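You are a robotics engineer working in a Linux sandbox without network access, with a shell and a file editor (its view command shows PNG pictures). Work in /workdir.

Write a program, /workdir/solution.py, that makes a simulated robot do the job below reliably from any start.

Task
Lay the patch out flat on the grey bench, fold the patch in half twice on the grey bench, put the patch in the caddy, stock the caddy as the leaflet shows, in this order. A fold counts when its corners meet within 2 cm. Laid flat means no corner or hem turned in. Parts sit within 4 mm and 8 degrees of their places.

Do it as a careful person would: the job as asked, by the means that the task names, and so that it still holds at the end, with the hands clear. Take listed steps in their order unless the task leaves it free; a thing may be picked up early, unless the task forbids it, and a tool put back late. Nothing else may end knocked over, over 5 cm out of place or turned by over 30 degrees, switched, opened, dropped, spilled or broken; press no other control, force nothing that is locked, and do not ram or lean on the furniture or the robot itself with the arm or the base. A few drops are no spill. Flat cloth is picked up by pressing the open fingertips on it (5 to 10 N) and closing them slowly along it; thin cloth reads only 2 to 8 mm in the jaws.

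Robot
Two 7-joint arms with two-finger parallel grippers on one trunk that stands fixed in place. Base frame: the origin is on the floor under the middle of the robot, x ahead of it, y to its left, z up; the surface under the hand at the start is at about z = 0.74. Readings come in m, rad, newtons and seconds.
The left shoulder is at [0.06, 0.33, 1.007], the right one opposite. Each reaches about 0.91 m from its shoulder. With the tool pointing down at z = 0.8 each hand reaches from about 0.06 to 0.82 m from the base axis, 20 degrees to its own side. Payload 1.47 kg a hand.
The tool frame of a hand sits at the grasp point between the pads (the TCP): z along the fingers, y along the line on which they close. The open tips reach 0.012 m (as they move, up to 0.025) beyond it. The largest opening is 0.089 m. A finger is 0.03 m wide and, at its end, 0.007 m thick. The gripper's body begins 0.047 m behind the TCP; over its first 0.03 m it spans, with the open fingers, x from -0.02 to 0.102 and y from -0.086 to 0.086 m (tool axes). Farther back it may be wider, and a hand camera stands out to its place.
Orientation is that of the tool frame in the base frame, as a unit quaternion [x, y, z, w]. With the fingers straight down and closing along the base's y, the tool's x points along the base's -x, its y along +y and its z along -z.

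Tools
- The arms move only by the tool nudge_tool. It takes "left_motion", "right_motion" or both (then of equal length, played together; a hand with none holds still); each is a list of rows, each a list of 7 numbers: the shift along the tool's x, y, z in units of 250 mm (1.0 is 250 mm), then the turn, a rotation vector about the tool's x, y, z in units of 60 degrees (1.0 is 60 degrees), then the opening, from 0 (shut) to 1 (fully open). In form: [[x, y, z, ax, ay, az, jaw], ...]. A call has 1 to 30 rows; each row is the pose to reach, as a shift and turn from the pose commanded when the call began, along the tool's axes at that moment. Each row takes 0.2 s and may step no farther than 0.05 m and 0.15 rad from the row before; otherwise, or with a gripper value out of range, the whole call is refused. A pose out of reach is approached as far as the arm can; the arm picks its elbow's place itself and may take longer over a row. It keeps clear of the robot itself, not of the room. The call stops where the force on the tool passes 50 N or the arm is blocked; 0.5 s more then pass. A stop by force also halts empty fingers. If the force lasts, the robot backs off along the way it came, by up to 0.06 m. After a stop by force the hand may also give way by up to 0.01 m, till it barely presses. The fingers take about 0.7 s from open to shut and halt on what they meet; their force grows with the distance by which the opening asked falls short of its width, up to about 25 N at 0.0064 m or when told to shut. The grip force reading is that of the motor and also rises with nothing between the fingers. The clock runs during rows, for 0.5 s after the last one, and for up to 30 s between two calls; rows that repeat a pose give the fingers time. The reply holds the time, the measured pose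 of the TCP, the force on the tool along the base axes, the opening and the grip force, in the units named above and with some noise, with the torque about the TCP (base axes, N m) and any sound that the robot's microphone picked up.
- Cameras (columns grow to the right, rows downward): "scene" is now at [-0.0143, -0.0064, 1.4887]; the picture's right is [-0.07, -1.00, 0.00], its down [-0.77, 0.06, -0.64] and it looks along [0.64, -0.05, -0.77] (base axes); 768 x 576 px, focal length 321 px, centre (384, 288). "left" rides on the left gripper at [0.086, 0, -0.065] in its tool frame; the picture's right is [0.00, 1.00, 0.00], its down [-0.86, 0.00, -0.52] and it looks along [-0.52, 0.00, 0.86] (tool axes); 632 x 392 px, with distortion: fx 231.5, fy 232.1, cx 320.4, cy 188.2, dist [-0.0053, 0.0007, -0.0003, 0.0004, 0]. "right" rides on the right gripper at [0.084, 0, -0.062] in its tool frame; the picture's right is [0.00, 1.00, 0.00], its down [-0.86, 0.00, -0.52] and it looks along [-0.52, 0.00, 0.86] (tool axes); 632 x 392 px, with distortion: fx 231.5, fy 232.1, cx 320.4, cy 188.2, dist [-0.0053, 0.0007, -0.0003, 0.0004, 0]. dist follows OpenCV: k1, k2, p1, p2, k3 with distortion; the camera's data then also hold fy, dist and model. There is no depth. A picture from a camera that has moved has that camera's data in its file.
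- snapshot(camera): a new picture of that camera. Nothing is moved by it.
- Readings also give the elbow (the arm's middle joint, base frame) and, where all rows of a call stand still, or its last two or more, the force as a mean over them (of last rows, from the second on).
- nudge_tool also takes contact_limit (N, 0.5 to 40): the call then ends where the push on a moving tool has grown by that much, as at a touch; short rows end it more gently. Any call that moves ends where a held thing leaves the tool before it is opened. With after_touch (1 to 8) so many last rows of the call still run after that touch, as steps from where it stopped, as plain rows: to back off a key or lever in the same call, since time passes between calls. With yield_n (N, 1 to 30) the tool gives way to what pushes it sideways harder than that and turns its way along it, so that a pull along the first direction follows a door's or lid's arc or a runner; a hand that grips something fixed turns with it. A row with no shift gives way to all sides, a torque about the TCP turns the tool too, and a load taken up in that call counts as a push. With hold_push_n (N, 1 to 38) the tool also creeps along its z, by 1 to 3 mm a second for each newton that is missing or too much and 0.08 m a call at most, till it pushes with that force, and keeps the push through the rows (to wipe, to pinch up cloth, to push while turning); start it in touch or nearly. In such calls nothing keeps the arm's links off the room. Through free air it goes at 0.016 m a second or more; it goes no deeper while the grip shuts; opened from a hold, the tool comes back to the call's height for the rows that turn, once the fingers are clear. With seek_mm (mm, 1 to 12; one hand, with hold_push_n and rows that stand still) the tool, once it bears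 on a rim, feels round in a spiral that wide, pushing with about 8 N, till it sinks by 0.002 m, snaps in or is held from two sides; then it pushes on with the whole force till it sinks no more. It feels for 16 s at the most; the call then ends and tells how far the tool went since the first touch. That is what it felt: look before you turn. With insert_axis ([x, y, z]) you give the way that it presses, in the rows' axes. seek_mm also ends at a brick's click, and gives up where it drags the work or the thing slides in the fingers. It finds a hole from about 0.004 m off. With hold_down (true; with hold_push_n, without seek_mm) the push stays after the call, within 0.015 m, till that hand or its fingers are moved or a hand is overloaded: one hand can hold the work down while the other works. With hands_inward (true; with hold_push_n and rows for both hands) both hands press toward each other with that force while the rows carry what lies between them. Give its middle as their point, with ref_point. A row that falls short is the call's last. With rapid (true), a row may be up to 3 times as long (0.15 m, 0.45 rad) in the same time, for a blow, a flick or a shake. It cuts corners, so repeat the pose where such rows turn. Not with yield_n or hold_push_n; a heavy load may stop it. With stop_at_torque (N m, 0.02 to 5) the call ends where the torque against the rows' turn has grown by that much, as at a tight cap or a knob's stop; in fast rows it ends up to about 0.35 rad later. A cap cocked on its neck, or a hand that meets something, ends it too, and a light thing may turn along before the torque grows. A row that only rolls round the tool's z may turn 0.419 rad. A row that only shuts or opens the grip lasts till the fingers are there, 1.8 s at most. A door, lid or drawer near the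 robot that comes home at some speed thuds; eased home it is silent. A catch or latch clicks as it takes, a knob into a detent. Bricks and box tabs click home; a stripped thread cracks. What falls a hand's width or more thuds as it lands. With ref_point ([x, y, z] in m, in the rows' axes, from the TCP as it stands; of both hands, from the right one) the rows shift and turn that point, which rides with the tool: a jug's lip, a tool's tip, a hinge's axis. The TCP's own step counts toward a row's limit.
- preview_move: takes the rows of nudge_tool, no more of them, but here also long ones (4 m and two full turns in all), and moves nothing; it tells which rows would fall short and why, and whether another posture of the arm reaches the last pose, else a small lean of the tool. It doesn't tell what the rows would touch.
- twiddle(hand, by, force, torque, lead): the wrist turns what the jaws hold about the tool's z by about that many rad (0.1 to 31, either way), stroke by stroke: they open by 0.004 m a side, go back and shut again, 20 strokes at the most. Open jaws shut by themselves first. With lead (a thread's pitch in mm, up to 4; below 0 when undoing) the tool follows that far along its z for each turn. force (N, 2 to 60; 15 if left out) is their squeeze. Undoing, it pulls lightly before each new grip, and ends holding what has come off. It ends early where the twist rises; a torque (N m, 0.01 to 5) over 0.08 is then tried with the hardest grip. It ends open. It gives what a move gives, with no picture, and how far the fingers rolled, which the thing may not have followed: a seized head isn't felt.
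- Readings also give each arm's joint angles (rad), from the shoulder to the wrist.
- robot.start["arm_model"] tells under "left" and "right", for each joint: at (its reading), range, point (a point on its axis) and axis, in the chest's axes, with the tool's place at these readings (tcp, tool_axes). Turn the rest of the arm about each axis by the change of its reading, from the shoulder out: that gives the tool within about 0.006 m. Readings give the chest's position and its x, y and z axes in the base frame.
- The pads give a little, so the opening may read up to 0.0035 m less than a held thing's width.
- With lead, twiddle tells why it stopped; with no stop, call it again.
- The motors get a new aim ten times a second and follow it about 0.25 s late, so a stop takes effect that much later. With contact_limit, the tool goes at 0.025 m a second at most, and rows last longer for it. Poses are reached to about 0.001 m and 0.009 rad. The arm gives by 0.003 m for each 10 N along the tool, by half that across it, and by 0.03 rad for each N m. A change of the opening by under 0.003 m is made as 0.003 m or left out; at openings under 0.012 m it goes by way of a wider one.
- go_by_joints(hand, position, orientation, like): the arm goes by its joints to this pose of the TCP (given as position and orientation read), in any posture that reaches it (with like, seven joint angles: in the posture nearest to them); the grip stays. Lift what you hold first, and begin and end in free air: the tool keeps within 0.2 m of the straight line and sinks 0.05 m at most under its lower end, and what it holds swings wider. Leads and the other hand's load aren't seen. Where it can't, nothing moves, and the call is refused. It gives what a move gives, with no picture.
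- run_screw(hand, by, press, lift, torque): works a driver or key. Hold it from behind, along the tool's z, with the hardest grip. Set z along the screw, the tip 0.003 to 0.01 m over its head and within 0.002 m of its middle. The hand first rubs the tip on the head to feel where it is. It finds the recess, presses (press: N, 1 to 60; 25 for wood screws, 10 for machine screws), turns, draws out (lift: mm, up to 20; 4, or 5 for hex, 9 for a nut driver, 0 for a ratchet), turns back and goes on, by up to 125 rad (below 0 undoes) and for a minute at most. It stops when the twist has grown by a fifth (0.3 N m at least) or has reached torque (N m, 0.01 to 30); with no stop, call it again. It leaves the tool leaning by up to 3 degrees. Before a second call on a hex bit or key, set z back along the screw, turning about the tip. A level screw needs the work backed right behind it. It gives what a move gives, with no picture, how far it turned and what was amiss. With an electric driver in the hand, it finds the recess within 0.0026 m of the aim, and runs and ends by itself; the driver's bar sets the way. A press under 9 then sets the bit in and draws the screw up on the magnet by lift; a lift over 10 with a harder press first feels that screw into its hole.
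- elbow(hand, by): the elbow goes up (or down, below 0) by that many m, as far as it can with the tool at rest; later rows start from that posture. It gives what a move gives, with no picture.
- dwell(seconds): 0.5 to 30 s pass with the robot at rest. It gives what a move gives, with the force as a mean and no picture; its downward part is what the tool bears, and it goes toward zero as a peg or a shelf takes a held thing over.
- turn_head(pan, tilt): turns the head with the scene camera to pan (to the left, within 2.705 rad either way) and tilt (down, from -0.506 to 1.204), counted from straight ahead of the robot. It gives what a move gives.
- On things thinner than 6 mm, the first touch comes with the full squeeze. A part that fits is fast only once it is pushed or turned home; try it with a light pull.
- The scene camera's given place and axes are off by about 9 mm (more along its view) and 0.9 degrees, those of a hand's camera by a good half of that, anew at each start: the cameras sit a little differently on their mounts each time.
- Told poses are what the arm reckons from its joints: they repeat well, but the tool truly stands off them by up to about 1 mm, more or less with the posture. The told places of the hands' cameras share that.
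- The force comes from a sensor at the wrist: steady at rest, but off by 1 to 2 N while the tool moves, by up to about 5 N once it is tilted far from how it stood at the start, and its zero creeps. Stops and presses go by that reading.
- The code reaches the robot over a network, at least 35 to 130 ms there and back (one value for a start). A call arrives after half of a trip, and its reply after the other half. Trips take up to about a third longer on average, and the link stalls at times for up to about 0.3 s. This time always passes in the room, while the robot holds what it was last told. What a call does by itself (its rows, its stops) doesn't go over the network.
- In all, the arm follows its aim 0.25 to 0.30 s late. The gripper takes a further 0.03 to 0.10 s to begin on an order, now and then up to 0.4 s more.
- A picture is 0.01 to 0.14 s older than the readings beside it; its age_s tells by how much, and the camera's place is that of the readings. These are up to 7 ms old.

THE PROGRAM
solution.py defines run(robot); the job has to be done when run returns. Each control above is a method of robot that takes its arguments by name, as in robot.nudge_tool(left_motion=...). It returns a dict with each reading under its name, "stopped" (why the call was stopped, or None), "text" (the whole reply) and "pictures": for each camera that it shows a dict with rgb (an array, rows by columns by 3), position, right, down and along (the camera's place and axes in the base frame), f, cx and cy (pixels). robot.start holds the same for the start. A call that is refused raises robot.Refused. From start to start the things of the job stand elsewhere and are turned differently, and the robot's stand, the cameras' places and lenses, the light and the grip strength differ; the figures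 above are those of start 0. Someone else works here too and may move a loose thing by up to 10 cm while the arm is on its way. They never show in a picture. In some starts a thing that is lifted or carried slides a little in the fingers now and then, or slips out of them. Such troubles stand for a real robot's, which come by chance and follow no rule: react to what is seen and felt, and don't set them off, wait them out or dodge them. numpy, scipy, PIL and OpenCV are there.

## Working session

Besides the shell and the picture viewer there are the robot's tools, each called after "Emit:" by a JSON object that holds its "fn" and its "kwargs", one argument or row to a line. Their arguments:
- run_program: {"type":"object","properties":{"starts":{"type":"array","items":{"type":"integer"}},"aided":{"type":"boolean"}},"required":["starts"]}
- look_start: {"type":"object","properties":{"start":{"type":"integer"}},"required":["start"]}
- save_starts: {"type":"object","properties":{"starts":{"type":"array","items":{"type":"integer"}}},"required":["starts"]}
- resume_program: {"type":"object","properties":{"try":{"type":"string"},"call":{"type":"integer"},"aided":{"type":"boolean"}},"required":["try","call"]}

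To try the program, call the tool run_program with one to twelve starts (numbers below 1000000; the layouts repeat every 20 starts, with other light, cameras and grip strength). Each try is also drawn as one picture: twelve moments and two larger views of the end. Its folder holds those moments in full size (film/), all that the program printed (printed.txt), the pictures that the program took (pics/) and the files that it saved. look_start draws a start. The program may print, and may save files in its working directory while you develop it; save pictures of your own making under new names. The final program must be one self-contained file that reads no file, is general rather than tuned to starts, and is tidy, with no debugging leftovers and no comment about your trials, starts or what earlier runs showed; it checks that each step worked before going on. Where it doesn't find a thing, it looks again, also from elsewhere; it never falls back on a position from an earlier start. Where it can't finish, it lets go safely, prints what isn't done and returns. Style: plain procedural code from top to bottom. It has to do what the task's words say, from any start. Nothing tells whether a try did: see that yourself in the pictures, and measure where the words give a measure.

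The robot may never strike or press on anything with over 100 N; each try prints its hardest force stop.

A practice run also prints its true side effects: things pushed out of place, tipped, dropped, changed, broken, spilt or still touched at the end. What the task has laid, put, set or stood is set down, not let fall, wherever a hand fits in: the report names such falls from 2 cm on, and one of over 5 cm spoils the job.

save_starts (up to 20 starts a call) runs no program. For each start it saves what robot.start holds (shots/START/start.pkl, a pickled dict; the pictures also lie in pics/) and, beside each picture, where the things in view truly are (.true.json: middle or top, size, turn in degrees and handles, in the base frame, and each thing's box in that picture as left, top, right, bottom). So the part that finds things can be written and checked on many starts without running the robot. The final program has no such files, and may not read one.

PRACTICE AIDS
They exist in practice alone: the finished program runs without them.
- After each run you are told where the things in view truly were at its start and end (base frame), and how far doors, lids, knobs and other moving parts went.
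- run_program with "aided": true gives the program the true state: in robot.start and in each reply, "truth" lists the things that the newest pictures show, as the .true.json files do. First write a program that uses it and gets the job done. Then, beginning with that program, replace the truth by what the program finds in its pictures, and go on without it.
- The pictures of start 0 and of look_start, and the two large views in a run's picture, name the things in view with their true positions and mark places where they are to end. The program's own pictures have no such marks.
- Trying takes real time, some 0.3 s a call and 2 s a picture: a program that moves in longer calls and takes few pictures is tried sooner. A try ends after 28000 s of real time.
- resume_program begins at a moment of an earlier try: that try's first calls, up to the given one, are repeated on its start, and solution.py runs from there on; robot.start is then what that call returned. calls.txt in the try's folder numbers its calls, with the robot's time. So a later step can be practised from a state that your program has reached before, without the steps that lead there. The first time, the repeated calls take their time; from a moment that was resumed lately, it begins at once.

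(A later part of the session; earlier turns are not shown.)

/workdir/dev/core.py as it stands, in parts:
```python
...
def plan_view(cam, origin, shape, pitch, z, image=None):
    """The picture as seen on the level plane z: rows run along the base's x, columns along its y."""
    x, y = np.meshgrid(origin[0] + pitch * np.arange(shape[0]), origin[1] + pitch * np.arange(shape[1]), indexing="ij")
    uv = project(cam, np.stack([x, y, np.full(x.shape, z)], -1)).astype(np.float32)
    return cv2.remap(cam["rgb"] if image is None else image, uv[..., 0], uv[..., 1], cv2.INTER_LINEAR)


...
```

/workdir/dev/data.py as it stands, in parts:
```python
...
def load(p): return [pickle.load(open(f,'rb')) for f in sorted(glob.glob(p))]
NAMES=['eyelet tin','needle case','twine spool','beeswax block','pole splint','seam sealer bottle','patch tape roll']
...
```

```bash
cd /workdir/dev; cat hands.py; cat p.sh s.sh g.sh km.py seq.py lib.py data.py
```

```text
def width(hand):
    return state["reading"][hand + "_gripper_width"]


def holds(hand):
    return width(hand) > 0.0008


def tips_of(hand):
    p = measured(hand)
    return p[:3] + tips_beyond_tcp(p[6]) * rotation(p).apply([0, 0, 1.0])


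def span_now():
    return np.linalg.norm((tips_of("left") - tips_of("right"))[:2])


def middle_now():
    return (tips_of("left") + tips_of("right"))[:2] / 2


def line_now():
    return 90 + wrap(bearing(tips_of("left") - tips_of("right")) - 90)


def slide_fingers(robot, hand, start, end, shift=(0.0, 0.0), force=7):
    """Moves the fingers slowly from one opening to another while they press on the cloth."""
    p, count = measured(hand), max(2, int(abs(end - start) / 0.006))
    rows = [changed(p, jaw=jaw, xy=p[:2] + np.multiply(shift, k / count), heading=p[3] + 0.3 * (k % 2))
            for k, jaw in enumerate(np.linspace(start, end, count + 1))][1:]
    move(robot, {hand: rows + rows[-1:] * 3}, hold_push_n=force)


def hover(robot, grasps, low=False, lean=0):
    """Brings the open fingers to just above the cloth. A grasp: place, heading, opening, shift while shutting."""
    for heights, step in (((0.04, 0.04) if low else (0.17, 0.08), 0.045), ((0.028, 0.008), 0.025)):
        if not move(robot, {hand: [tips_at(hand, xy, height, heading, jaw, lean * unit(heading), height < 0.1) for height in heights]
                            for hand, (xy, heading, jaw, _) in grasps.items()}, step=step):
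            return False
    return True


def gather(robot, hand, jaw, shift=(0.0, 0.0), force=7):
    """Presses the open fingertips on the cloth and closes them along it."""
    move(robot, {hand: [measured(hand)] * 3}, hold_push_n=force - 1)
    slide_fingers(robot, hand, jaw, 0.0, shift, force)


def lift_off(robot, hands):
    move(robot, {hand: [changed(measured(hand), z=measured(hand)[2] + 0.025)] for hand in hands})
    return all(holds(hand) for hand in hands)


def pinch(robot, grasps, widenings=(0.0, 0.016)):
    """Pinches the cloth up with each hand. A hand that comes up empty takes more of it."""
    hands = list(grasps)
    for wider in widenings:
        takes = {hand: (grasps[hand][0] + grasps[hand][3] * wider / grasps[hand][2], grasps[hand][1], grasps[hand][2] + wider,
                        grasps[hand][3] * (1 + wider / grasps[hand][2])) for hand in hands}
        if not hover(robot, takes, low=wider > 0):
            return False
        for hand, (_, _, jaw, shift) in takes.items():
            gather(robot, hand, jaw, shift)
        if lift_off(robot, hands):
            return all(holds(hand) for hand in grasps)
        hands = [hand for hand in hands if not holds(hand)]
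    return False


def let_go(robot, hands, jaw=0.045):
    move(robot, {hand: [changed(measured(hand), jaw=jaw)] for hand in hands})
    move(robot, {hand: [tips_at(hand, tips_of(hand)[:2], max(0.17, tips_of(hand)[2] - state["bench_z"]), measured(hand)[3], jaw)]
                 for hand in hands})


def park(robot, hand):
    y, heading = (state["limit"] - 0.27, 45) if hand == "right" else (state["limit"] + 0.5, 0)
    move(robot, {hand: [pose([state["front"] + 0.1, y], 1.06, heading, 0.06)]})
    tidy_posture(robot, hand)


def carry(robot, stations, step=0.045, lean=(0.0, 0.0), **options):
    """Takes both hands along, as they stand to each other. A station: the middle between them, the height,
    the bearing from the right hand to the left and the span."""
    line, paths, fine = line_now(), {}, []
    here = np.array([*middle_now(), (tips_of("left") + tips_of("right"))[2] / 2 - state["bench_z"], line, span_now()])
    for xy, height, turn, span in stations:
        there = np.array([*xy, height, turn, span])
        fine += list(np.linspace(here, there, 2 + int(abs(turn - here[3]) / 25))[1:])
        here = there
    for hand, side in (("left", 0.5), ("right", -0.5)):
        heading = measured(hand)[3] - line
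        paths[hand] = [tips_at(hand, [x, y] + side * span * unit(turn), height, heading + turn, 0, lean) for x, y, height, turn, span in fine]
    return move(robot, paths, step=step, **options) and holds("left") and holds("right")


def stretch(robot, height, most):
    """Draws the hands apart till the cloth between them is taut, and gives the span that leaves it just slack."""
    carry(robot, [(middle_now(), height, line_now(), span_now() + most)], step=0.01, contact_limit=2)
    log('STRETCH', span_now())  #D
    return span_now() - 0.006


def vertices_of(outline):
    hull = cv2.convexHull(outline.astype(np.float32))
    points = cv2.approxPolyDP(hull, 0.009, True)[:, 0].astype(float)
    return points if cv2.contourArea(points.astype(np.float32), True) > 0 else points[::-1]


def corner_angle(outline, vertex, reach=0.06):
    """The angle that the outline makes at a vertex, between points so far from it."""
    k = np.argmin(np.linalg.norm(outline - vertex, axis=1))
    arms = []
    for ring in (np.roll(outline, -k, 0), np.roll(outline, -k - 1, 0)[::-1]):
        far = np.linalg.norm(ring - vertex, axis=1)
        arms.append(ring[np.argmax(far > reach)] - ring[np.argmax(far > 0.2 * reach)])
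    return abs(wrap(bearing(arms[0]) - bearing(arms[1])))


def apex_of(outline):
    """The square corner of a patch that lies folded to a triangle, else None."""
    size, points = cv2.minEnclosingTriangle((1000 * outline[:, None]).astype(np.float32))
    points = points[:, 0].astype(float) / 1000
    if area_of(outline) > 0.85 * size / 1e6 and 0.4 < area_of(outline) / SIDE ** 2 < 0.54:
        return outline[np.argmin(np.linalg.norm(outline - points[np.argmax(sides_of(points)) - 1], axis=1))]
    return None


def hang_and_trail(robot, outline, turn, jaw):
    """Lifts the patch by an outstanding corner and trails it down on the bench. A triangle is lifted by a small pinch
    well inside its square corner, which takes the upper layer alone."""
    middle, points, apex, state["held_x"] = middle_of(outline), vertices_of(outline), apex_of(outline), 0.0
    merits = [np.linalg.norm(point - middle) + 0.2 * (point - middle) @ unit(turn) - max(corner_angle(outline, point, 0.04) - 92, 0) / 400
              for point in points]
    tip = points[np.argmax(merits)] if apex is None else apex
    inward = unit(bearing(outline[np.abs(np.linalg.norm(outline - tip, axis=1) - 0.05) < 0.004].mean(0) - tip))
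    jaw, depth = (jaw + 0.008, 0.012) if apex is None else (jaw + 0.002, 0.032)
    log('APEX', apex)  #D
    xy = tip + (jaw / 2 + depth) * inward
    heading = azimuth("left", xy) + wrap(bearing(inward) + 90 - azimuth("left", xy), 180)
    held = pinch(robot, {"left": (xy, heading, jaw, inward * jaw / 2)})
    if held:
        tail, way = np.array([state["front"] + 0.33, state["limit"] + 0.07]), unit(132)
        over = np.maximum(middle, [state["front"] + 0.1, state["limit"] + 0.08])
        held = (move(robot, {"left": [tips_at("left", over, 0.25, heading, 0), tips_at("left", over, 0.47, heading, 0),
                                      tips_at("left", tail, 0.47, heading, 0)]}) and
                move(robot, {"left": [tips_at("left", tail + way * ahead, height, heading, 0) for ahead, height
                                      in ((-0.01, 0.43), (0.04, 0.36), (0.25, 0.16), (0.43, 0.01))]}, step=0.035))
    let_go(robot, ["left"], jaw)
    return held


def grasp_near(outline, vertex, along, inward, jaw):
    """Where to pinch along an edge, as near to its end as both fingers find cloth under them."""
    depths = np.arange(-0.012, 0.06, 0.002)
    for gap in np.arange(0.009, 0.06, 0.003):
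        under = [depths[[inside(outline, vertex + a * along + d * inward) > 0 for d in depths]]
                 for a in (gap - 0.002, gap + jaw + 0.002)]
        if min(len(run) for run in under) >= 6:
            depth = max(run[0] for run in under) + 0.011
            if min(run[-1] for run in under) >= depth - 0.004:
                return vertex + (gap + jaw / 2) * along + depth * inward
    return None


def clear_of_parts(xy):
    return min(np.linalg.norm(xy - place) for place, _, _ in state["obstacles"]) > 0.06


def turned(v, degrees):
    return np.linalg.norm(v) * unit(bearing(v) + degrees)


def edge_grasps(outline, right, left, inward, jaw):
    """How the hands take the two ends of an edge, and what that costs in lean and twist; None if they can't."""
    line = 90 + wrap(bearing(left - right) - 90)
    left_xy = grasp_near(outline, left, -unit(line), inward, jaw)
    if not -20 < line < 195 or left_xy is None:
        return None
    for swing in np.sign(azimuth("right", right) - line + 90) * np.array([0, 15, 30, 45]):
        heading = line - 90 + swing
        right_xy = grasp_near(outline, right, unit(line + swing), turned(inward, swing), jaw)
        if right_xy is None or np.linalg.norm(left_xy - right_xy) < 0.19 or not clear_of_parts(right_xy):
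            continue
        p = tips_at("right", right_xy, 0.05, heading, jaw, level=True)
        if np.hypot(*p[4:6]) <= 36 and wrist_span("right", p) < 0.635:
            grasps = {"right": (right_xy, heading, jaw, unit(line + swing) * jaw / 2), "left": (left_xy, line - 90, jaw, -unit(line) * jaw / 2)}
            return grasps, np.hypot(*p[4:6]) / 15 + abs(swing) / 20 + abs(line - 90) / 120
    return None


def best_edge(outline, jaw):
    """The edge of the outline that is most like a whole hem, among those that the two hands can take."""
    points, best = vertices_of(outline), None
    for k, skip in np.ndindex(len(points), 3):
        a, b = points[k], points[(k + skip + 1) % len(points)]
        length, along, inward = np.linalg.norm(b - a), unit(bearing(b - a)), unit(bearing(b - a) + 90)
        depths = (outline - a) @ inward
        if not 0.24 < length < 0.48 or depths.min() < -0.035:
            continue
        tenth = np.floor(10 * (outline - a) @ along / length)
        wavy = np.std([0, 0] + [depths[tenth == n].min() for n in range(10)])
        angles = np.array([corner_angle(outline, a), corner_angle(outline, b)])
        unlike = min(abs(length - SIDE) / 0.015, 3 + abs(length - SIDE) / 0.04) + np.abs(angles - 90).sum() / 20 + wavy / 0.002
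        just_held = max(abs(a[0] - state["held_x"]), abs(b[0] - state["held_x"])) < 0.1
        for right, left, away in ((a, b, True), (b, a, depths.max() < 0.21)):
            found = edge_grasps(outline, right, left, inward, jaw)
            if found is None:
                continue
            cost = unlike + found[1] + 8 * just_held + (0 if away else 10 if area_of(outline) > 0.8 * SIDE ** 2 else 0.5)
            log('  edge', np.round(right, 3), np.round(left, 3), 'len %.3f' % length, angles.round(), 'wavy %.4f' % wavy, away, 'cost %.1f' % cost, 'unlike %.1f' % unlike)  #D
            if best is None or cost < best["cost"]:
                best = dict(cost=cost, inward=inward, hem=depths.max() > 0.21, away=away, jaw=jaw, grasps=found[0])
    return best


def smooth_out(robot, hand, jaw, outward):
    """Sets a pinch down and opens it along the bench, so that the outer finger draws the pleat out."""
    p = measured(hand)
    across = unit(p[3] + 90)
    move(robot, {hand: [p] * 3}, hold_push_n=4)
    slide_fingers(robot, hand, 0.0, jaw, across * np.sign(across @ outward) * jaw / 2, 5)


def set_down(robot):
    """Lowers what a hand still holds onto the free part of the bench and lets go."""
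    for hand, other in (("left", "right"), ("right", "left")):
        if holds(hand) and state["pose"][hand][6] == 0 and tips_of(hand)[2] > state["bench_z"] + 0.06:
            let_go(robot, [other])
            park(robot, other)
            heading, xy = measured(hand)[3], work_middle() - [0, 0.05 if hand == "right" else 0]
            move(robot, {hand: [tips_at(hand, tips_of(hand)[:2], 0.45, heading, 0), tips_at(hand, xy, 0.45, heading, 0),
                                tips_at(hand, xy + [-0.08, 0.05], 0.03, heading, 0)]})
            let_go(robot, [hand])


def lay_by_edge(robot, edge):
    """Lifts the patch by the two ends of an edge and draws it down on the bench with the same face up. Drawn away
    from the robot, it runs over the bench's front edge, which combs out the hem that trails."""
    front, held = state["front"], pinch(robot, edge["grasps"])
    if edge["away"]:
        track = [(-0.03, 0.4), (-0.03, 0.23), (0.1, 0.17), (0.22, 0.05), (0.3, 0.025), (0.345, 0.006)]
    else:
        track = [(0.42, 0.38), (0.42, 0.35), (0.38, 0.31), (0.23, 0.155), (0.09, 0.035), (0.05, 0.006)]
    y = state["limit"] + (0.05 if edge["hem"] else 0.09)
    if held:
        span = span_now()
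        over = np.maximum(middle_now() + 0.08 * edge["inward"], [front + 0.05, y + 0.02 + span / 2 * np.sin(np.radians(line_now()))])
        held = carry(robot, [(over, 0.2, line_now(), span), (over, 0.38, line_now(), span),
                             ([front + track[0][0], y + span / 2 + 0.02], track[0][1], 90, span)])
    if held:
        span, state["held_x"] = stretch(robot, track[0][1], 0.11), front + track[-1][0]
        held = carry(robot, [([front + ahead, y + span / 2], height, 90, span) for ahead, height in track[1:]], step=0.035)
    if held and edge["hem"]:
        for hand, outward in (("right", unit(-90)), ("left", unit(90))):
            smooth_out(robot, hand, edge["jaw"] + 0.01, outward)
    set_down(robot)
    let_go(robot, ["left", "right"], edge["jaw"] + 0.01)
    park(robot, "right")
    return held


def corner_gaps(outline):
    """For each corner of the outline's box, the way from it to the nearest point of the outline."""
    return np.array([outline[np.argmin(np.linalg.norm(outline - corner, axis=1))] - corner for corner in box_of(outline)])


def lies_flat(outline, slack, share=0.965):
    corners, box = corners_of(outline), box_of(outline)
    log('FLAT?', 'area %.4f' % area_of(outline), np.round(sides_of(corners), 3), np.round(np.linalg.norm(corner_gaps(outline), axis=1), 3), np.round(1000*np.array(truth()['own_corners'])[:,2]-740), truth()['lies_open'], np.round(sides_of(np.array(truth()['own_corners'])), 3))  #D
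    return area_of(outline) > share * SIDE ** 2 and np.linalg.norm(corner_gaps(outline), axis=1).max() < slack


def wipe_corners(robot, outline):
    """At each corner one finger holds the patch down while the other wipes outward, which lays down what stands up."""
    box = box_of(outline)
    for k, gap in enumerate(corner_gaps(outline)):
        inward = unit(bearing(gap + 0.03 * unit(bearing(box[k - 2] - box[k]))))
        stroke = np.clip(2 * np.linalg.norm(gap) + 0.028, 0.05, 0.078)
        xy = box[k] + (stroke + 0.014) * inward
        heading = azimuth("left", xy) + wrap(bearing(inward) + 90 - azimuth("left", xy), 180)
        if hover(robot, {"left": (xy, heading, 0.0, None)}):
            move(robot, {"left": [measured("left")] * 3}, hold_push_n=5)
            slide_fingers(robot, "left", 0.0, stroke, -inward * stroke / 2, 5)
        let_go(robot, ["left"], stroke)


def work_middle():
    return np.array([state["front"] + 0.2, state["limit"] + 0.18])


def lay_flat(robot, outline):
    """Shakes out and lays down the patch, each time by the best hem in sight, till it lies flat."""
    best, stale, jaw = 0.0, 2, 0.036
    for attempt in range(30):
        if outline is not None and lies_flat(outline, 0.045, 0.92):
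            log('WIPE')  #D
            wipe_corners(robot, outline)
            outline = see_patch(robot, work_middle())
        if outline is None or lies_flat(outline, np.clip(0.008 + 0.001 * attempt, 0.013, 0.018)):
            return outline
        area = area_of(outline)
        edge = best_edge(outline, jaw) if stale < (6 if area > 0.8 * SIDE ** 2 else 2) else None
        log('ACTION', attempt, 'edge' if edge else 'hang', edge and edge['hem'], jaw)  #D
        held = lay_by_edge(robot, edge) if edge else hang_and_trail(robot, outline, 20 + 130 * attempt, jaw)
        jaw = 0.036 if held else min(jaw + 0.01, 0.066)
        outline = see_patch(robot, work_middle())
        if not held:
            stale += 0.7
        elif outline is not None:
            stale = 0 if not edge or area_of(outline) > 1.06 * best else stale + 1
            best = area_of(outline) if not edge else max(best, area_of(outline))
    return outline if outline is not None and lies_flat(outline, 0.02) else None


#!/bin/bash
r=$1; shift
for d in $( [ $# -gt 0 ] && for s in "$@"; do echo /workdir/runs/${r}_start$s; done || ls -d /workdir/runs/${r}_*); do echo "== $(basename $d)"; grep -A12 -h Traceback $d/printed.txt; python3 - $d/log.txt <<'P'
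import sys,re
out=[]
for l in open(sys.argv[1]):
    l=l.strip()
    if l.startswith('INHAND'):
        m=re.search(r'INHAND (\w+ \w+).*\[ *(\S+) +(\S+) *\] foot (\S+) tilt (\S+)',l); u,v,f,t=map(float,m.groups()[1:])
        if max(abs(u),abs(v))>2.5 or abs(f)>2.2 or t>2: print('  ',l)
    elif 'left the tool' in l: print('   SLIP',l[:60],l[l.index(' r ['):][:50] if ' r [' in l else '')
    elif l.startswith(('SEEK','RESURVEY','LOST','STAND','NOTE')) or 'out of reach' in l: print('  ',l[:150])
    elif l.startswith('DONE') and 'False' in l: print('  ',re.sub(r"\{'name.*'centre': (\[[^]]*\]).*'yaw': ([-0-9.]*), 'tilt': ([0-9.]*).*",r'\1 \2 \3',l))
P
done
#!/bin/bash
r=$1; shift
for d in $( [ $# -gt 0 ] && for s in "$@"; do echo /workdir/runs/${r}_start$s; done || ls -d /workdir/runs/${r}_*); do echo "== $(basename $d) actions $(grep -c ACTION $d/log.txt) wipes $(grep -c WIPE $d/log.txt) slides $(grep -c 'GAPS slide' $d/log.txt) $(grep GATHER $d/log.txt | sed 's/GATHER//;s/scoop right/R/;s/scoop left/L/' | tr -d '\n')"; grep -h 'GAPS fold\|GAPS tray\|FOLD0\|STRIP\|SQUARE\|reach' $d/log.txt | sed -E 's/\[\[.*\]\] max/max/; s/box \[([0-9.]+) +([0-9.]+) [^]]*\]/\1x\2/; s/hems \[[^]]*\] //' | cut -c1-110 | awk '/^GAPS/{printf "%s | ", $0; next} {print}' | uniq; echo; done
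#!/bin/bash
# g.sh run [starts]
r=$1; shift
for d in $( [ $# -gt 0 ] && for s in "$@"; do echo /workdir/runs/${r}_start$s; done || ls -d /workdir/runs/${r}_*); do echo "== $d"; grep -h 'GAPS\|GATHER\|FOLD\|STRIP\|SQUARE\|STAGE\|stopped\|reach' $d/log.txt | cut -c1-200; grep -A3 -h Traceback $d/printed.txt; done
import sys,glob,pickle,re,numpy as np,cv2,os
sys.path.insert(0,'/workdir/dev')
from core import project
# usage: km.py out cols scale [crop=l,t,r,b] files...
out,cols,sc=sys.argv[1],int(sys.argv[2]),float(sys.argv[3]); fs=sys.argv[4:]
crop=(0,0,632,392)
if fs[0].startswith('crop='): crop=tuple(map(int,fs[0][5:].split(',')));fs=fs[1:]
w,h=int((crop[2]-crop[0])*sc),int((crop[3]-crop[1])*sc)
W=np.zeros((((len(fs)+cols-1)//cols)*h,cols*w,3),np.uint8)
for i,f in enumerate(fs):
    d=pickle.load(open(f,'rb'));cam=d['cam'];im=cam['rgb'].copy()
    off=np.array([68,40]) if im.shape[0]==576 else np.array([0,0])
    im=im[off[1]:off[1]+392,off[0]:off[0]+632][crop[1]:crop[3],crop[0]:crop[2]]
    im=cv2.resize(im,(w,h),interpolation=cv2.INTER_CUBIC if sc>1 else cv2.INTER_AREA)
    txt=re.search(r'start(\d+)',f).group(1)+' '+os.path.basename(f)[1:-4]
    for t in d['truth'] or []:
        if t['name']=='patch':
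            txt+=' %.2f'%t['lies_open']
            for k,uv in enumerate((project(cam,t['own_corners'])-off-crop[:2])*sc):
                if np.abs(uv).max()<5000:
                    cv2.circle(im,tuple(int(v) for v in uv),2,(255,0,0),-1);cv2.putText(im,str(k),(int(uv[0])+3,int(uv[1])-3),0,0.4,(255,255,0),1)
    cv2.putText(im,txt,(3,12),0,0.45,(0,0,0),3);cv2.putText(im,txt,(3,12),0,0.45,(255,255,0),1)
    W[(i//cols)*h:(i//cols+1)*h,(i%cols)*w:(i%cols+1)*w]=im
cv2.imwrite(out,W[...,::-1])
import glob,subprocess,sys
# seq.py run n scale starts...
run,n,sc=sys.argv[1],int(sys.argv[2]),sys.argv[3]; first=0
if sys.argv[4].startswith('+'): first=int(sys.argv[4]); del sys.argv[4]
fs=[]
for s in sys.argv[4:]:
    a=sorted(glob.glob(f'/workdir/runs/{run}_start{s}/k*see.pkl'))[first:]
    fs+=(a+[a[-1]]*n)[:n]
subprocess.run(['python3','/workdir/dev/km.py','/tmp/m.png',str(n),sc,'crop=150,0,470,290']+fs)
import sys,pickle,glob,numpy as np
np.set_printoptions(precision=4,suppress=True,linewidth=170)
src=''.join(open(f'/workdir/dev/{n}.py').read() for n in ('core','calib','cloth','survey','hands','folds','stock'))
exec(src)
def log(*a): pass
exec(open('/workdir/dev/lib.py').read())
import os
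def load(p): return [pickle.load(open(f,'rb')) for f in sorted(glob.glob(p))]
NAMES=['eyelet tin','needle case','twine spool','beeswax block','pole splint','seam sealer bottle','patch tape roll']
def dataset():
    if os.path.exists('/tmp/ds.pkl'): return pickle.load(open('/tmp/ds.pkl','rb'))
    out={}
    for d in sorted(glob.glob('/workdir/runs/046_*')+glob.glob('/workdir/runs/007_*')+[f'/workdir/runs/040_start{s}' for s in (7,8,9,10,12,15,17,18) if os.path.exists(f'/workdir/runs/040_start{s}')]):
        L,R,X=load(d+'/k*calL.pkl'),load(d+'/k*calR.pkl'),load(d+'/k*rack.pkl')+load(d+'/k*parts.pkl')
        eL,eR=mount_error([v['cam'] for v in L]),mount_error([v['cam'] for v in R])
        T={}
        for v in L+R:
            for t in v['truth']: T[t['name']+('' if 'centre' in t else ' top')]=t
        out[os.path.basename(d)]=dict(L=[remounted(v['cam'],eL) for v in L],R=[remounted(v['cam'],eR) for v in R],X=[remounted(v['cam'],eR) for v in X],T=T,eL=eL,eR=eR)
    pickle.dump(out,open('/tmp/ds.pkl','wb')); return out
```

```bash
cd /workdir/dev; ./s.sh 046; grep -c "left the tool" /workdir/runs/04[0-6]_*/log.txt | grep -v ":0"
```

```text
== 046_start0 actions 2 wipes 1 slides 4  0.0024 0.0024 R 0.0027 24.8 L 0.0075 14.5 R 0.0044 24.9
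FOLD0 0.336x0.315 area 0.1021 gaps [0.005 0.008 0.009 0.006]
GAPS fold1 max 317 pairs 3 0.51 0.748 | STRIP 0.169x0.316 area 0.0518 gaps [0.006 0.003 0.002 0.004]
STRIP 0.316x0.169 area 0.0514 gaps [0.006 0.007 0.003 0.002]
GAPS fold2 max 6 pairs 5 0.26 0.756 | SQUARE 0.17x0.159 area 0.0259 gaps [0.004 0.007 0.003 0.006]
GAPS tray max 7 pairs 6 0.26 0.761 | 

== 046_start1 actions 6 wipes 3 slides 4  0.0025 0.0025 R 0.0025 26.9 L 0.0025 27.1 R 0.0043 27.1
FOLD0 0.337x0.314 area 0.1018 gaps [0.009 0.006 0.007 0.004]
GAPS fold1 max 318 pairs 4 0.5 0.749 | STRIP 0.168x0.316 area 0.0516 gaps [0.005 0.002 0.004 0.007]
STRIP 0.318x0.169 area 0.0514 gaps [0.006 0.008 0.003 0.005]
GAPS fold2 max 13 pairs 10 0.26 0.757 | SQUARE 0.161x0.171 area 0.0262 gaps [0.005 0.004 0.004 0.006]
GAPS tray max 14 pairs 13 0.27 0.762 | 

== 046_start11 actions 14 wipes 0 slides 0 

== 046_start13 actions 7 wipes 1 slides 6  0.0023 0.0023 R 0.0023 25.9 L 0.0027 7.7
FOLD0 0.341x0.316 area 0.1025 gaps [0.005 0.011 0.009 0.01 ]
GAPS fold1 max 348 pairs 30 0.51 0.754 | STRIP 0.168x0.348 area 0.0533 gaps [0.019 0.005 0.008 0.017]
STRIP 0.347x0.169 area 0.0526 gaps [0.016 0.02  0.008 0.01 ]
GAPS fold2 max 59 pairs 51 0.28 0.774 | SQUARE 0.171x0.185 area 0.0285 gaps [0.014 0.025 0.005 0.015]
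 469.1 ( 1710)  r [0.2983, 0.36, 0.7636] [2.0, 18.0, 1.0] F[-0.1, 1.1, 3.0] w0.0792 g0.8 q[1.0, 1.3, 0.7, 0.8,
 487.4 ( 1730)  r [0.3018, 0.3588, 0.8487] [2.0, 18.0, 2.0] F[-1.3, 0.1, -0.7] w0.0788 g0.1 q[1.0, 1.1, 0.7, 0
 490.8 ( 1733)  r [0.2961, 0.3591, 0.8365] [2.0, 18.0, 2.0] F[-1.3, 0.1, -0.9] w0.0788 g0.0 q[0.9, 1.2, 1.0, 0
 509.0 ( 1751)  r [0.3022, 0.3595, 0.8494] [3.0, 18.0, 2.0] F[-1.4, 0.1, -1.0] w0.0796 g0.1 q[1.0, 1.1, 0.7, 0
 512.5 ( 1755)  r [0.297, 0.3599, 0.8365] [2.0, 18.0, 2.0] F[-1.1, 0.2, -0.7] w0.0796 g0.2 q[0.9, 1.2, 1.1, 0.
 530.5 ( 1776)  r [0.3004, 0.3615, 0.8509] [3.0, 18.0, 2.0] F[-1.1, 0.5, -1.3] w0.0808 g0.0 q[1.0, 1.2, 0.8, 0
 533.7 ( 1780)  r [0.2967, 0.362, 0.8403] [2.0, 18.0, 2.0] F[-1.0, 0.3, -0.5] w0.0808 g0.0 q[1.0, 1.2, 1.0, 0.

== 046_start14 actions 6 wipes 2 slides 6  0.0024 0.0024 R 0.002 10.5 L 0.0027 13.4 0.0024 0.0024 R 0.0027 28.0 L 0.0032 27.8 R 0.0048 18.3
FOLD0 0.336x0.314 area 0.1019 gaps [0.007 0.007 0.007 0.009]
GAPS fold1 max 325 pairs 29 0.51 0.76 | STRIP 0.173x0.323 area 0.0526 gaps [0.005 0.006 0.011 0.01 ]
STRIP 0.321x0.175 area 0.0524 gaps [0.011 0.01  0.004 0.01 ]
GAPS fold2 max 215 pairs 162 0.3 0.766 | SQUARE 0.201x0.171 area 0.0302 gaps [0.016 0.027 0.006 0.012]
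FOLD0 0.334x0.315 area 0.1027 gaps [0.005 0.006 0.011 0.006]
GAPS fold1 max 314 pairs 7 0.51 0.751 | STRIP 0.318x0.17 area 0.0518 gaps [0.007 0.006 0.004 0.002]
STRIP 0.317x0.169 area 0.0516 gaps [0.007 0.006 0.003 0.003]
GAPS fold2 max 13 pairs 13 0.26 0.766 | SQUARE 0.161x0.172 area 0.0266 gaps [0.008 0.005 0.006 0.008]
GAPS tray max 18 pairs 17 0.26 0.766 | 

== 046_start16 actions 5 wipes 1 slides 4  0.0023 0.0023 R 0.0023 28.1 L 0.0023 28.2 R 0.0043 28.0
FOLD0 0.334x0.313 area 0.1016 gaps [0.005 0.006 0.004 0.008]
GAPS fold1 max 336 pairs 6 0.51 0.749 | STRIP 0.158x0.335 area 0.0511 gaps [0.006 0.004 0.003 0.006]
STRIP 0.333x0.159 area 0.0508 gaps [0.005 0.006 0.003 0.004]
GAPS fold2 max 7 pairs 6 0.25 0.759 | SQUARE 0.16x0.168 area 0.0257 gaps [0.005 0.006 0.003 0.004]
GAPS tray max 8 pairs 7 0.26 0.765 | 

== 046_start19 actions 7 wipes 2 slides 6  0.0024 0.0024 R 0.0036 5.0 L 0.0036 9.2 R 0.0043 27.7
FOLD0 0.338x0.315 area 0.1028 gaps [0.007 0.005 0.01  0.004]
GAPS fold1 max 316 pairs 3 0.52 0.748 | STRIP 0.318x0.169 area 0.0523 gaps [0.006 0.006 0.002 0.003]
STRIP 0.312x0.169 area 0.0506 gaps [0.008 0.01  0.006 0.004]
GAPS fold2 max 18 pairs 5 0.27 0.764 | SQUARE 0.176x0.161 area 0.0267 gaps [0.011 0.006 0.006 0.011]
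GAPS tray max 20 pairs 5 0.26 0.764 | 

== 046_start2 actions 3 wipes 1 slides 4  0.0024 0.0024 R 0.0024 27.6 L 0.0029 27.8 R 0.0043 17.9
FOLD0 0.316x0.336 area 0.1026 gaps [0.008 0.006 0.004 0.003]
GAPS fold1 max 337 pairs 4 0.51 0.749 | STRIP 0.161x0.336 area 0.0515 gaps [0.008 0.003 0.005 0.007]
STRIP 0.334x0.16 area 0.0509 gaps [0.005 0.008 0.002 0.006]
GAPS fold2 max 17 pairs 15 0.26 0.759 | SQUARE 0.171x0.161 area 0.0261 gaps [0.007 0.004 0.004 0.009]
GAPS tray max 18 pairs 15 0.26 0.765 | 

== 046_start3 actions 14 wipes 1 slides 4  0.0022 0.0022 R 0.003 11.2 L 0.003 12.6 R 0.0044 27.9
FOLD0 0.335x0.313 area 0.1014 gaps [0.011 0.007 0.01  0.005]
GAPS fold1 max 318 pairs 23 0.5 0.761 | STRIP 0.169x0.317 area 0.0514 gaps [0.008 0.001 0.004 0.007]
STRIP 0.317x0.168 area 0.0509 gaps [0.008 0.01  0.002 0.005]
GAPS fold2 max 14 pairs 14 0.26 0.761 | SQUARE 0.17x0.16 area 0.0262 gaps [0.007 0.006 0.005 0.006]
GAPS tray max 16 pairs 12 0.26 0.766 | 

== 046_start4 actions 3 wipes 1 slides 4  0.0024 0.0024 R 0.0029 19.5 L 0.0029 19.8 R 0.0048 20.0
FOLD0 0.319x0.335 area 0.1030 gaps [0.006 0.003 0.006 0.004]
GAPS fold1 max 336 pairs 4 0.51 0.747 | STRIP 0.159x0.337 area 0.0518 gaps [0.007 0.003 0.004 0.006]
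STRIP 0.337x0.159 area 0.0514 gaps [0.006 0.006 0.002 0.006]
GAPS fold2 max 8 pairs 7 0.26 0.761 | SQUARE 0.167x0.162 area 0.0259 gaps [0.006 0.004 0.004 0.007]
GAPS tray max 10 pairs 8 0.26 0.768 | 

== 046_start5 actions 3 wipes 1 slides 4  0.0023 0.0023 R 0.0034 8.0 L 0.008 18.9 R 0.0046 27.4
FOLD0 0.334x0.314 area 0.1010 gaps [0.005 0.005 0.004 0.011]
GAPS fold1 max 318 pairs 5 0.52 0.749 | STRIP 0.17x0.317 area 0.0519 gaps [0.007 0.004 0.003 0.008]
STRIP 0.315x0.169 area 0.0513 gaps [0.006 0.006 0.004 0.004]
GAPS fold2 max 10 pairs 4 0.26 0.756 | SQUARE 0.157x0.174 area 0.0263 gaps [0.004 0.003 0.008 0.008]
GAPS tray max 11 pairs 4 0.26 0.764 | 

== 046_start6 actions 9 wipes 1 slides 5  0.0024 0.0024 R 0.0087 23.2 L 0.0081 22.4 R 0.0045 27.6
FOLD0 0.335x0.316 area 0.1031 gaps [0.006 0.008 0.007 0.006]
GAPS fold1 max 316 pairs 6 0.51 0.751 | STRIP 0.17x0.318 area 0.0520 gaps [0.007 0.004 0.002 0.007]
STRIP 0.314x0.173 area 0.0510 gaps [0.008 0.009 0.005 0.007]
GAPS fold2 max 21 pairs 18 0.26 0.761 | SQUARE 0.171x0.159 area 0.0259 gaps [0.005 0.007 0.004 0.005]
 574.4 ( 2034) stopped in row 4 (left hand): the arm was blocked (arm near the other arm); the commanded pose 
GAPS tray max 18 pairs 12 0.26 0.769 | 

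/workdir/runs/040_start0/log.txt:1
/workdir/runs/043_start7/log.txt:1
/workdir/runs/046_start11/log.txt:1
/workdir/runs/046_start13/log.txt:1
/workdir/runs/046_start16/log.txt:1
/workdir/runs/046_start19/log.txt:1
/workdir/runs/046_start3/log.txt:1
```

```bash
cd /workdir/dev; grep -h "left the tool" /workdir/runs/0[23]*/log.txt | cut -c1-200 | head
```

```text
 400.1 (  948) stopped in row 3 (right hand): the held thing left the tool; the commanded pose is now the measured one r [0.4876, 0.1976, 0.8434] [-56.0, -0.0, 1.0] F[0.6, 0.4, 0.1] w0.056 g0.1 q[0.9,
 412.8 (  990) stopped in row 3 (right hand): the held thing left the tool; the commanded pose is now the measured one r [0.5171, 0.2159, 0.8444] [-54.0, 2.0, 2.0] F[0.4, 0.3, 0.1] w0.0656 g0.0 q[0.9,
 432.7 ( 1060) stopped in row 3 (right hand): the held thing left the tool; the commanded pose is now the measured one r [0.5025, 0.2003, 0.8433] [-53.0, -0.0, 1.0] F[0.6, 0.1, -1.1] w0.0755 g0.0 q[0.
 444.4 ( 1102) stopped in row 3 (right hand): the held thing left the tool; the commanded pose is now the measured one r [0.5147, 0.1954, 0.8414] [-52.0, -0.0, -0.0] F[0.2, -0.1, -0.7] w0.0557 g0.0 q[
 457.8 ( 1150) stopped in row 3 (right hand): the held thing left the tool; the commanded pose is now the measured one r [0.5029, 0.1779, 0.8411] [-52.0, -0.0, 0.0] F[0.2, 0.2, -0.5] w0.0653 g0.1 q[0.
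 471.4 ( 1197) stopped in row 3 (right hand): the held thing left the tool; the commanded pose is now the measured one r [0.5214, 0.1885, 0.8448] [-51.0, 0.0, 0.0] F[0.5, 0.1, 0.2] w0.076 g0.0 q[0.9, 
 207.4 (  872) stopped in row 1 (left hand): the held thing left the tool; the commanded pose is now the measured one r [0.3415, 0.057, 0.7955] [-1.0, 0.0, -0.0] F[0.1, 0.1, -0.2] w0.0052 g19.2 q[0.4,
 384.2 ( 1610) stopped in row 1 (left hand): the held thing left the tool; the commanded pose is now the measured one r [0.495, 0.2476, 0.7922] [-53.0, -0.0, 0.0] F[-0.2, -0.1, -0.1] w0.0022 g28.1 q[0
 163.3 (  618) stopped in row 1 (right hand): the held thing left the tool; the commanded pose is now the measured one r [0.35, 0.1027, 0.7935] [2.0, 0.0, -0.0] F[0.3, -0.3, 0.3] w0.0 g13.9 q[0.4, 0.5
 148.2 (  441) stopped in row 1 (right hand): the held thing left the tool; the commanded pose is now the measured one r [0.5114, 0.2066, 0.7907] [11.0, 0.0, -0.0] F[0.0, 0.1, -0.1] w0.0 g20.4 q[0.7, 
```

```bash
cd /workdir/dev; grep -h "left the tool" /workdir/runs/046*/log.txt | cut -c1-260; for s in 0 1 2 3 4 5 6 14 16 19; do grep -h "GAPS fold2\|GAPS tray" ../runs/046_start$s/log.txt | tail -2; done; ls ../runs/050_start120 | head -80 | tr '\n' ' '
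```

```text
 426.5 ( 1730) stopped in row 1 (right hand): the held thing left the tool; the commanded pose is now the measured one r [0.4493, 0.0772, 0.7897] [8.0, 0.0, -0.0] F[-0.6, 0.0, 0.2] w0.0 g17.3 q[0.6, 0.6, 0.3, 1.8, -0.2, 0.8, 0.8] l [0.4102, 0.3027, 0.7878] [9.
 145.2 (  538) stopped in row 6 (right hand): the held thing left the tool; the commanded pose is now the measured one l [0.6381, 0.4752, 1.1462] [-4.0, 4.0, 1.0] F[0.4, 0.1, -0.1] w0.0023 g8.2 q[-0.2, 0.5, -0.1, 0.9, 0.0, 1.7, -0.3] r [0.6293, 0.1647, 1.1489]
 108.3 (  292) stopped in row 1 (right hand): the held thing left the tool; the commanded pose is now the measured one r [0.4469, 0.1896, 0.7901] [35.0, -0.0, 0.0] F[0.2, -0.3, 0.6] w0.0 g17.0 q[0.7, 0.8, 0.3, 1.4, -0.2, 1.0, 0.5] l [0.3315, 0.3419, 0.7896] [3
 489.5 ( 1750) stopped in row 3 (left hand): the held thing left the tool; the commanded pose is now the measured one l [0.5097, 0.3001, 0.8509] [90.0, -0.0, 0.0] F[0.3, 0.8, -0.8] w0.0812 g0.0 q[0.0, 0.1, 0.0, 2.3, -0.0, 0.8, 1.6] stopped in row 3 (left hand)
 409.3 ( 1589) stopped in row 1 (right hand): the held thing left the tool; the commanded pose is now the measured one r [0.4093, 0.0221, 0.7878] [-91.0, 0.0, -0.0] F[-0.3, -0.1, -0.4] w0.0 g22.2 q[0.3, 0.4, 0.5, 2.1, -0.3, 0.7, 2.6] l [0.6267, 0.021, 0.7855] 
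GAPS fold2 [[4, -2, -1], [4, 0, 3], [6, 1, 2]] max 6 pairs 5 0.26 0.756
GAPS tray [[4, -4, -1], [4, 1, 4], [3, 2, 2]] max 7 pairs 6 0.26 0.761
GAPS fold2 [[10, -9, -1], [3, -6, 5], [3, -4, 0]] max 13 pairs 10 0.26 0.757
GAPS tray [[10, -10, 0], [3, -1, 7], [1, 1, 2]] max 14 pairs 13 0.27 0.762
GAPS fold2 [[4, 3, -7], [-6, 15, -6], [2, 3, -3]] max 17 pairs 15 0.26 0.759
GAPS tray [[6, 1, -7], [-7, 13, -6], [2, 1, -3]] max 18 pairs 15 0.26 0.765
GAPS fold2 [[11, -9, -1], [0, -7, 7], [4, -2, 3]] max 14 pairs 14 0.26 0.761
GAPS tray [[8, -8, -3], [-3, -2, 7], [-2, 2, 3]] max 16 pairs 12 0.26 0.766
GAPS fold2 [[5, -3, 4], [4, -4, 5], [6, -3, -3]] max 8 pairs 7 0.26 0.761
GAPS tray [[4, -1, 3], [4, -2, 5], [5, -3, -5]] max 10 pairs 8 0.26 0.768
GAPS fold2 [[2, -3, -2], [3, 5, 3], [2, 6, 2]] max 10 pairs 4 0.26 0.756
GAPS tray [[2, -2, -2], [4, 4, 6], [1, 6, 5]] max 11 pairs 4 0.26 0.764
GAPS fold2 [[-2, 5, 1], [15, 2, 4], [7, 1, 20]] max 21 pairs 18 0.26 0.761
GAPS tray [[-5, 7, 0], [4, 1, 2], [5, 1, 14]] max 18 pairs 12 0.26 0.769
GAPS fold2 [[-4, 2, 4], [3, -5, -5], [-6, 5, -4]] max 13 pairs 13 0.26 0.766
GAPS tray [[-1, 1, 7], [2, -8, -8], [-7, 5, -2]] max 18 pairs 17 0.26 0.766
GAPS fold2 [[5, -3, 1], [4, -4, 4], [6, -4, -2]] max 7 pairs 6 0.25 0.759
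GAPS tray [[5, -1, 1], [6, -1, 3], [5, -5, -3]] max 8 pairs 7 0.26 0.765
GAPS fold2 [[3, -3, -1], [-3, 8, 5], [-3, 13, 3]] max 18 pairs 5 0.27 0.764
GAPS tray [[3, -4, 0], [-3, 11, 7], [-4, 14, 6]] max 20 pairs 5 0.26 0.764
calls.txt film film.png k001_calL.pkl k002_calL.pkl k003_calL.pkl k004_calL.pkl k005_calL.pkl k006_calL.pkl k007_calR.pkl k008_calR.pkl k009_calR.pkl k010_calR.pkl k011_calR.pkl k012_calR.pkl k013_pick.pkl k014_pick.pkl k015_drop.pkl k016_pick.pkl k017_pick.pkl k018_drop.pkl k019_pick.pkl k020_pick.pkl k021_drop.pkl k022_pick.pkl k023_pick.pkl k024_drop.pkl k025_pick.pkl k026_pick.pkl k027_pick.pkl k028_pick.pkl k029_drop.pkl k030_pick.pkl k031_pick.pkl k032_drop.pkl k033_lost.pkl k034_lost.pkl k035_lost.pkl k036_lost.pkl k037_lost.pkl k038_lost.pkl k039_near.pkl k040_near.pkl k041_near.pkl k042_near.pkl k043_near.pkl k044_near.pkl k045_near.pkl log.txt pics printed.txt solution.py 
```

```bash
cd /workdir/dev; cat > /tmp/nearm.py <<'E'
exec(open('/workdir/dev/data.py').read())
rows=[]
for s in (120,122,125,129,131,136):
    V=load(f'/workdir/runs/050_start{s}/k*near.pkl'); row=[]
    for n in NAMES:
        best=None
        for v in V:
            for t in v['truth']:
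                if t['name']==n:
                    d=np.linalg.norm(np.array(t['centre'][:2])-v['cam']['position'][:2]-[0,.044])
                    if best is None or d<best[0]: best=d,v,t
        if best is None: row.append(np.zeros((150,150,3),np.uint8)); continue
        _,v,t=best
        im=plan_view(v['cam'],np.array(t['centre'][:2])-.05,(150,150),.1/150,t['centre'][2])
        row.append(im)
    rows.append(np.hstack(row))
cv2.imwrite('/tmp/m.png',np.vstack(rows)[...,::-1])
E
python3 /tmp/nearm.py
```

```text
(no output)
```

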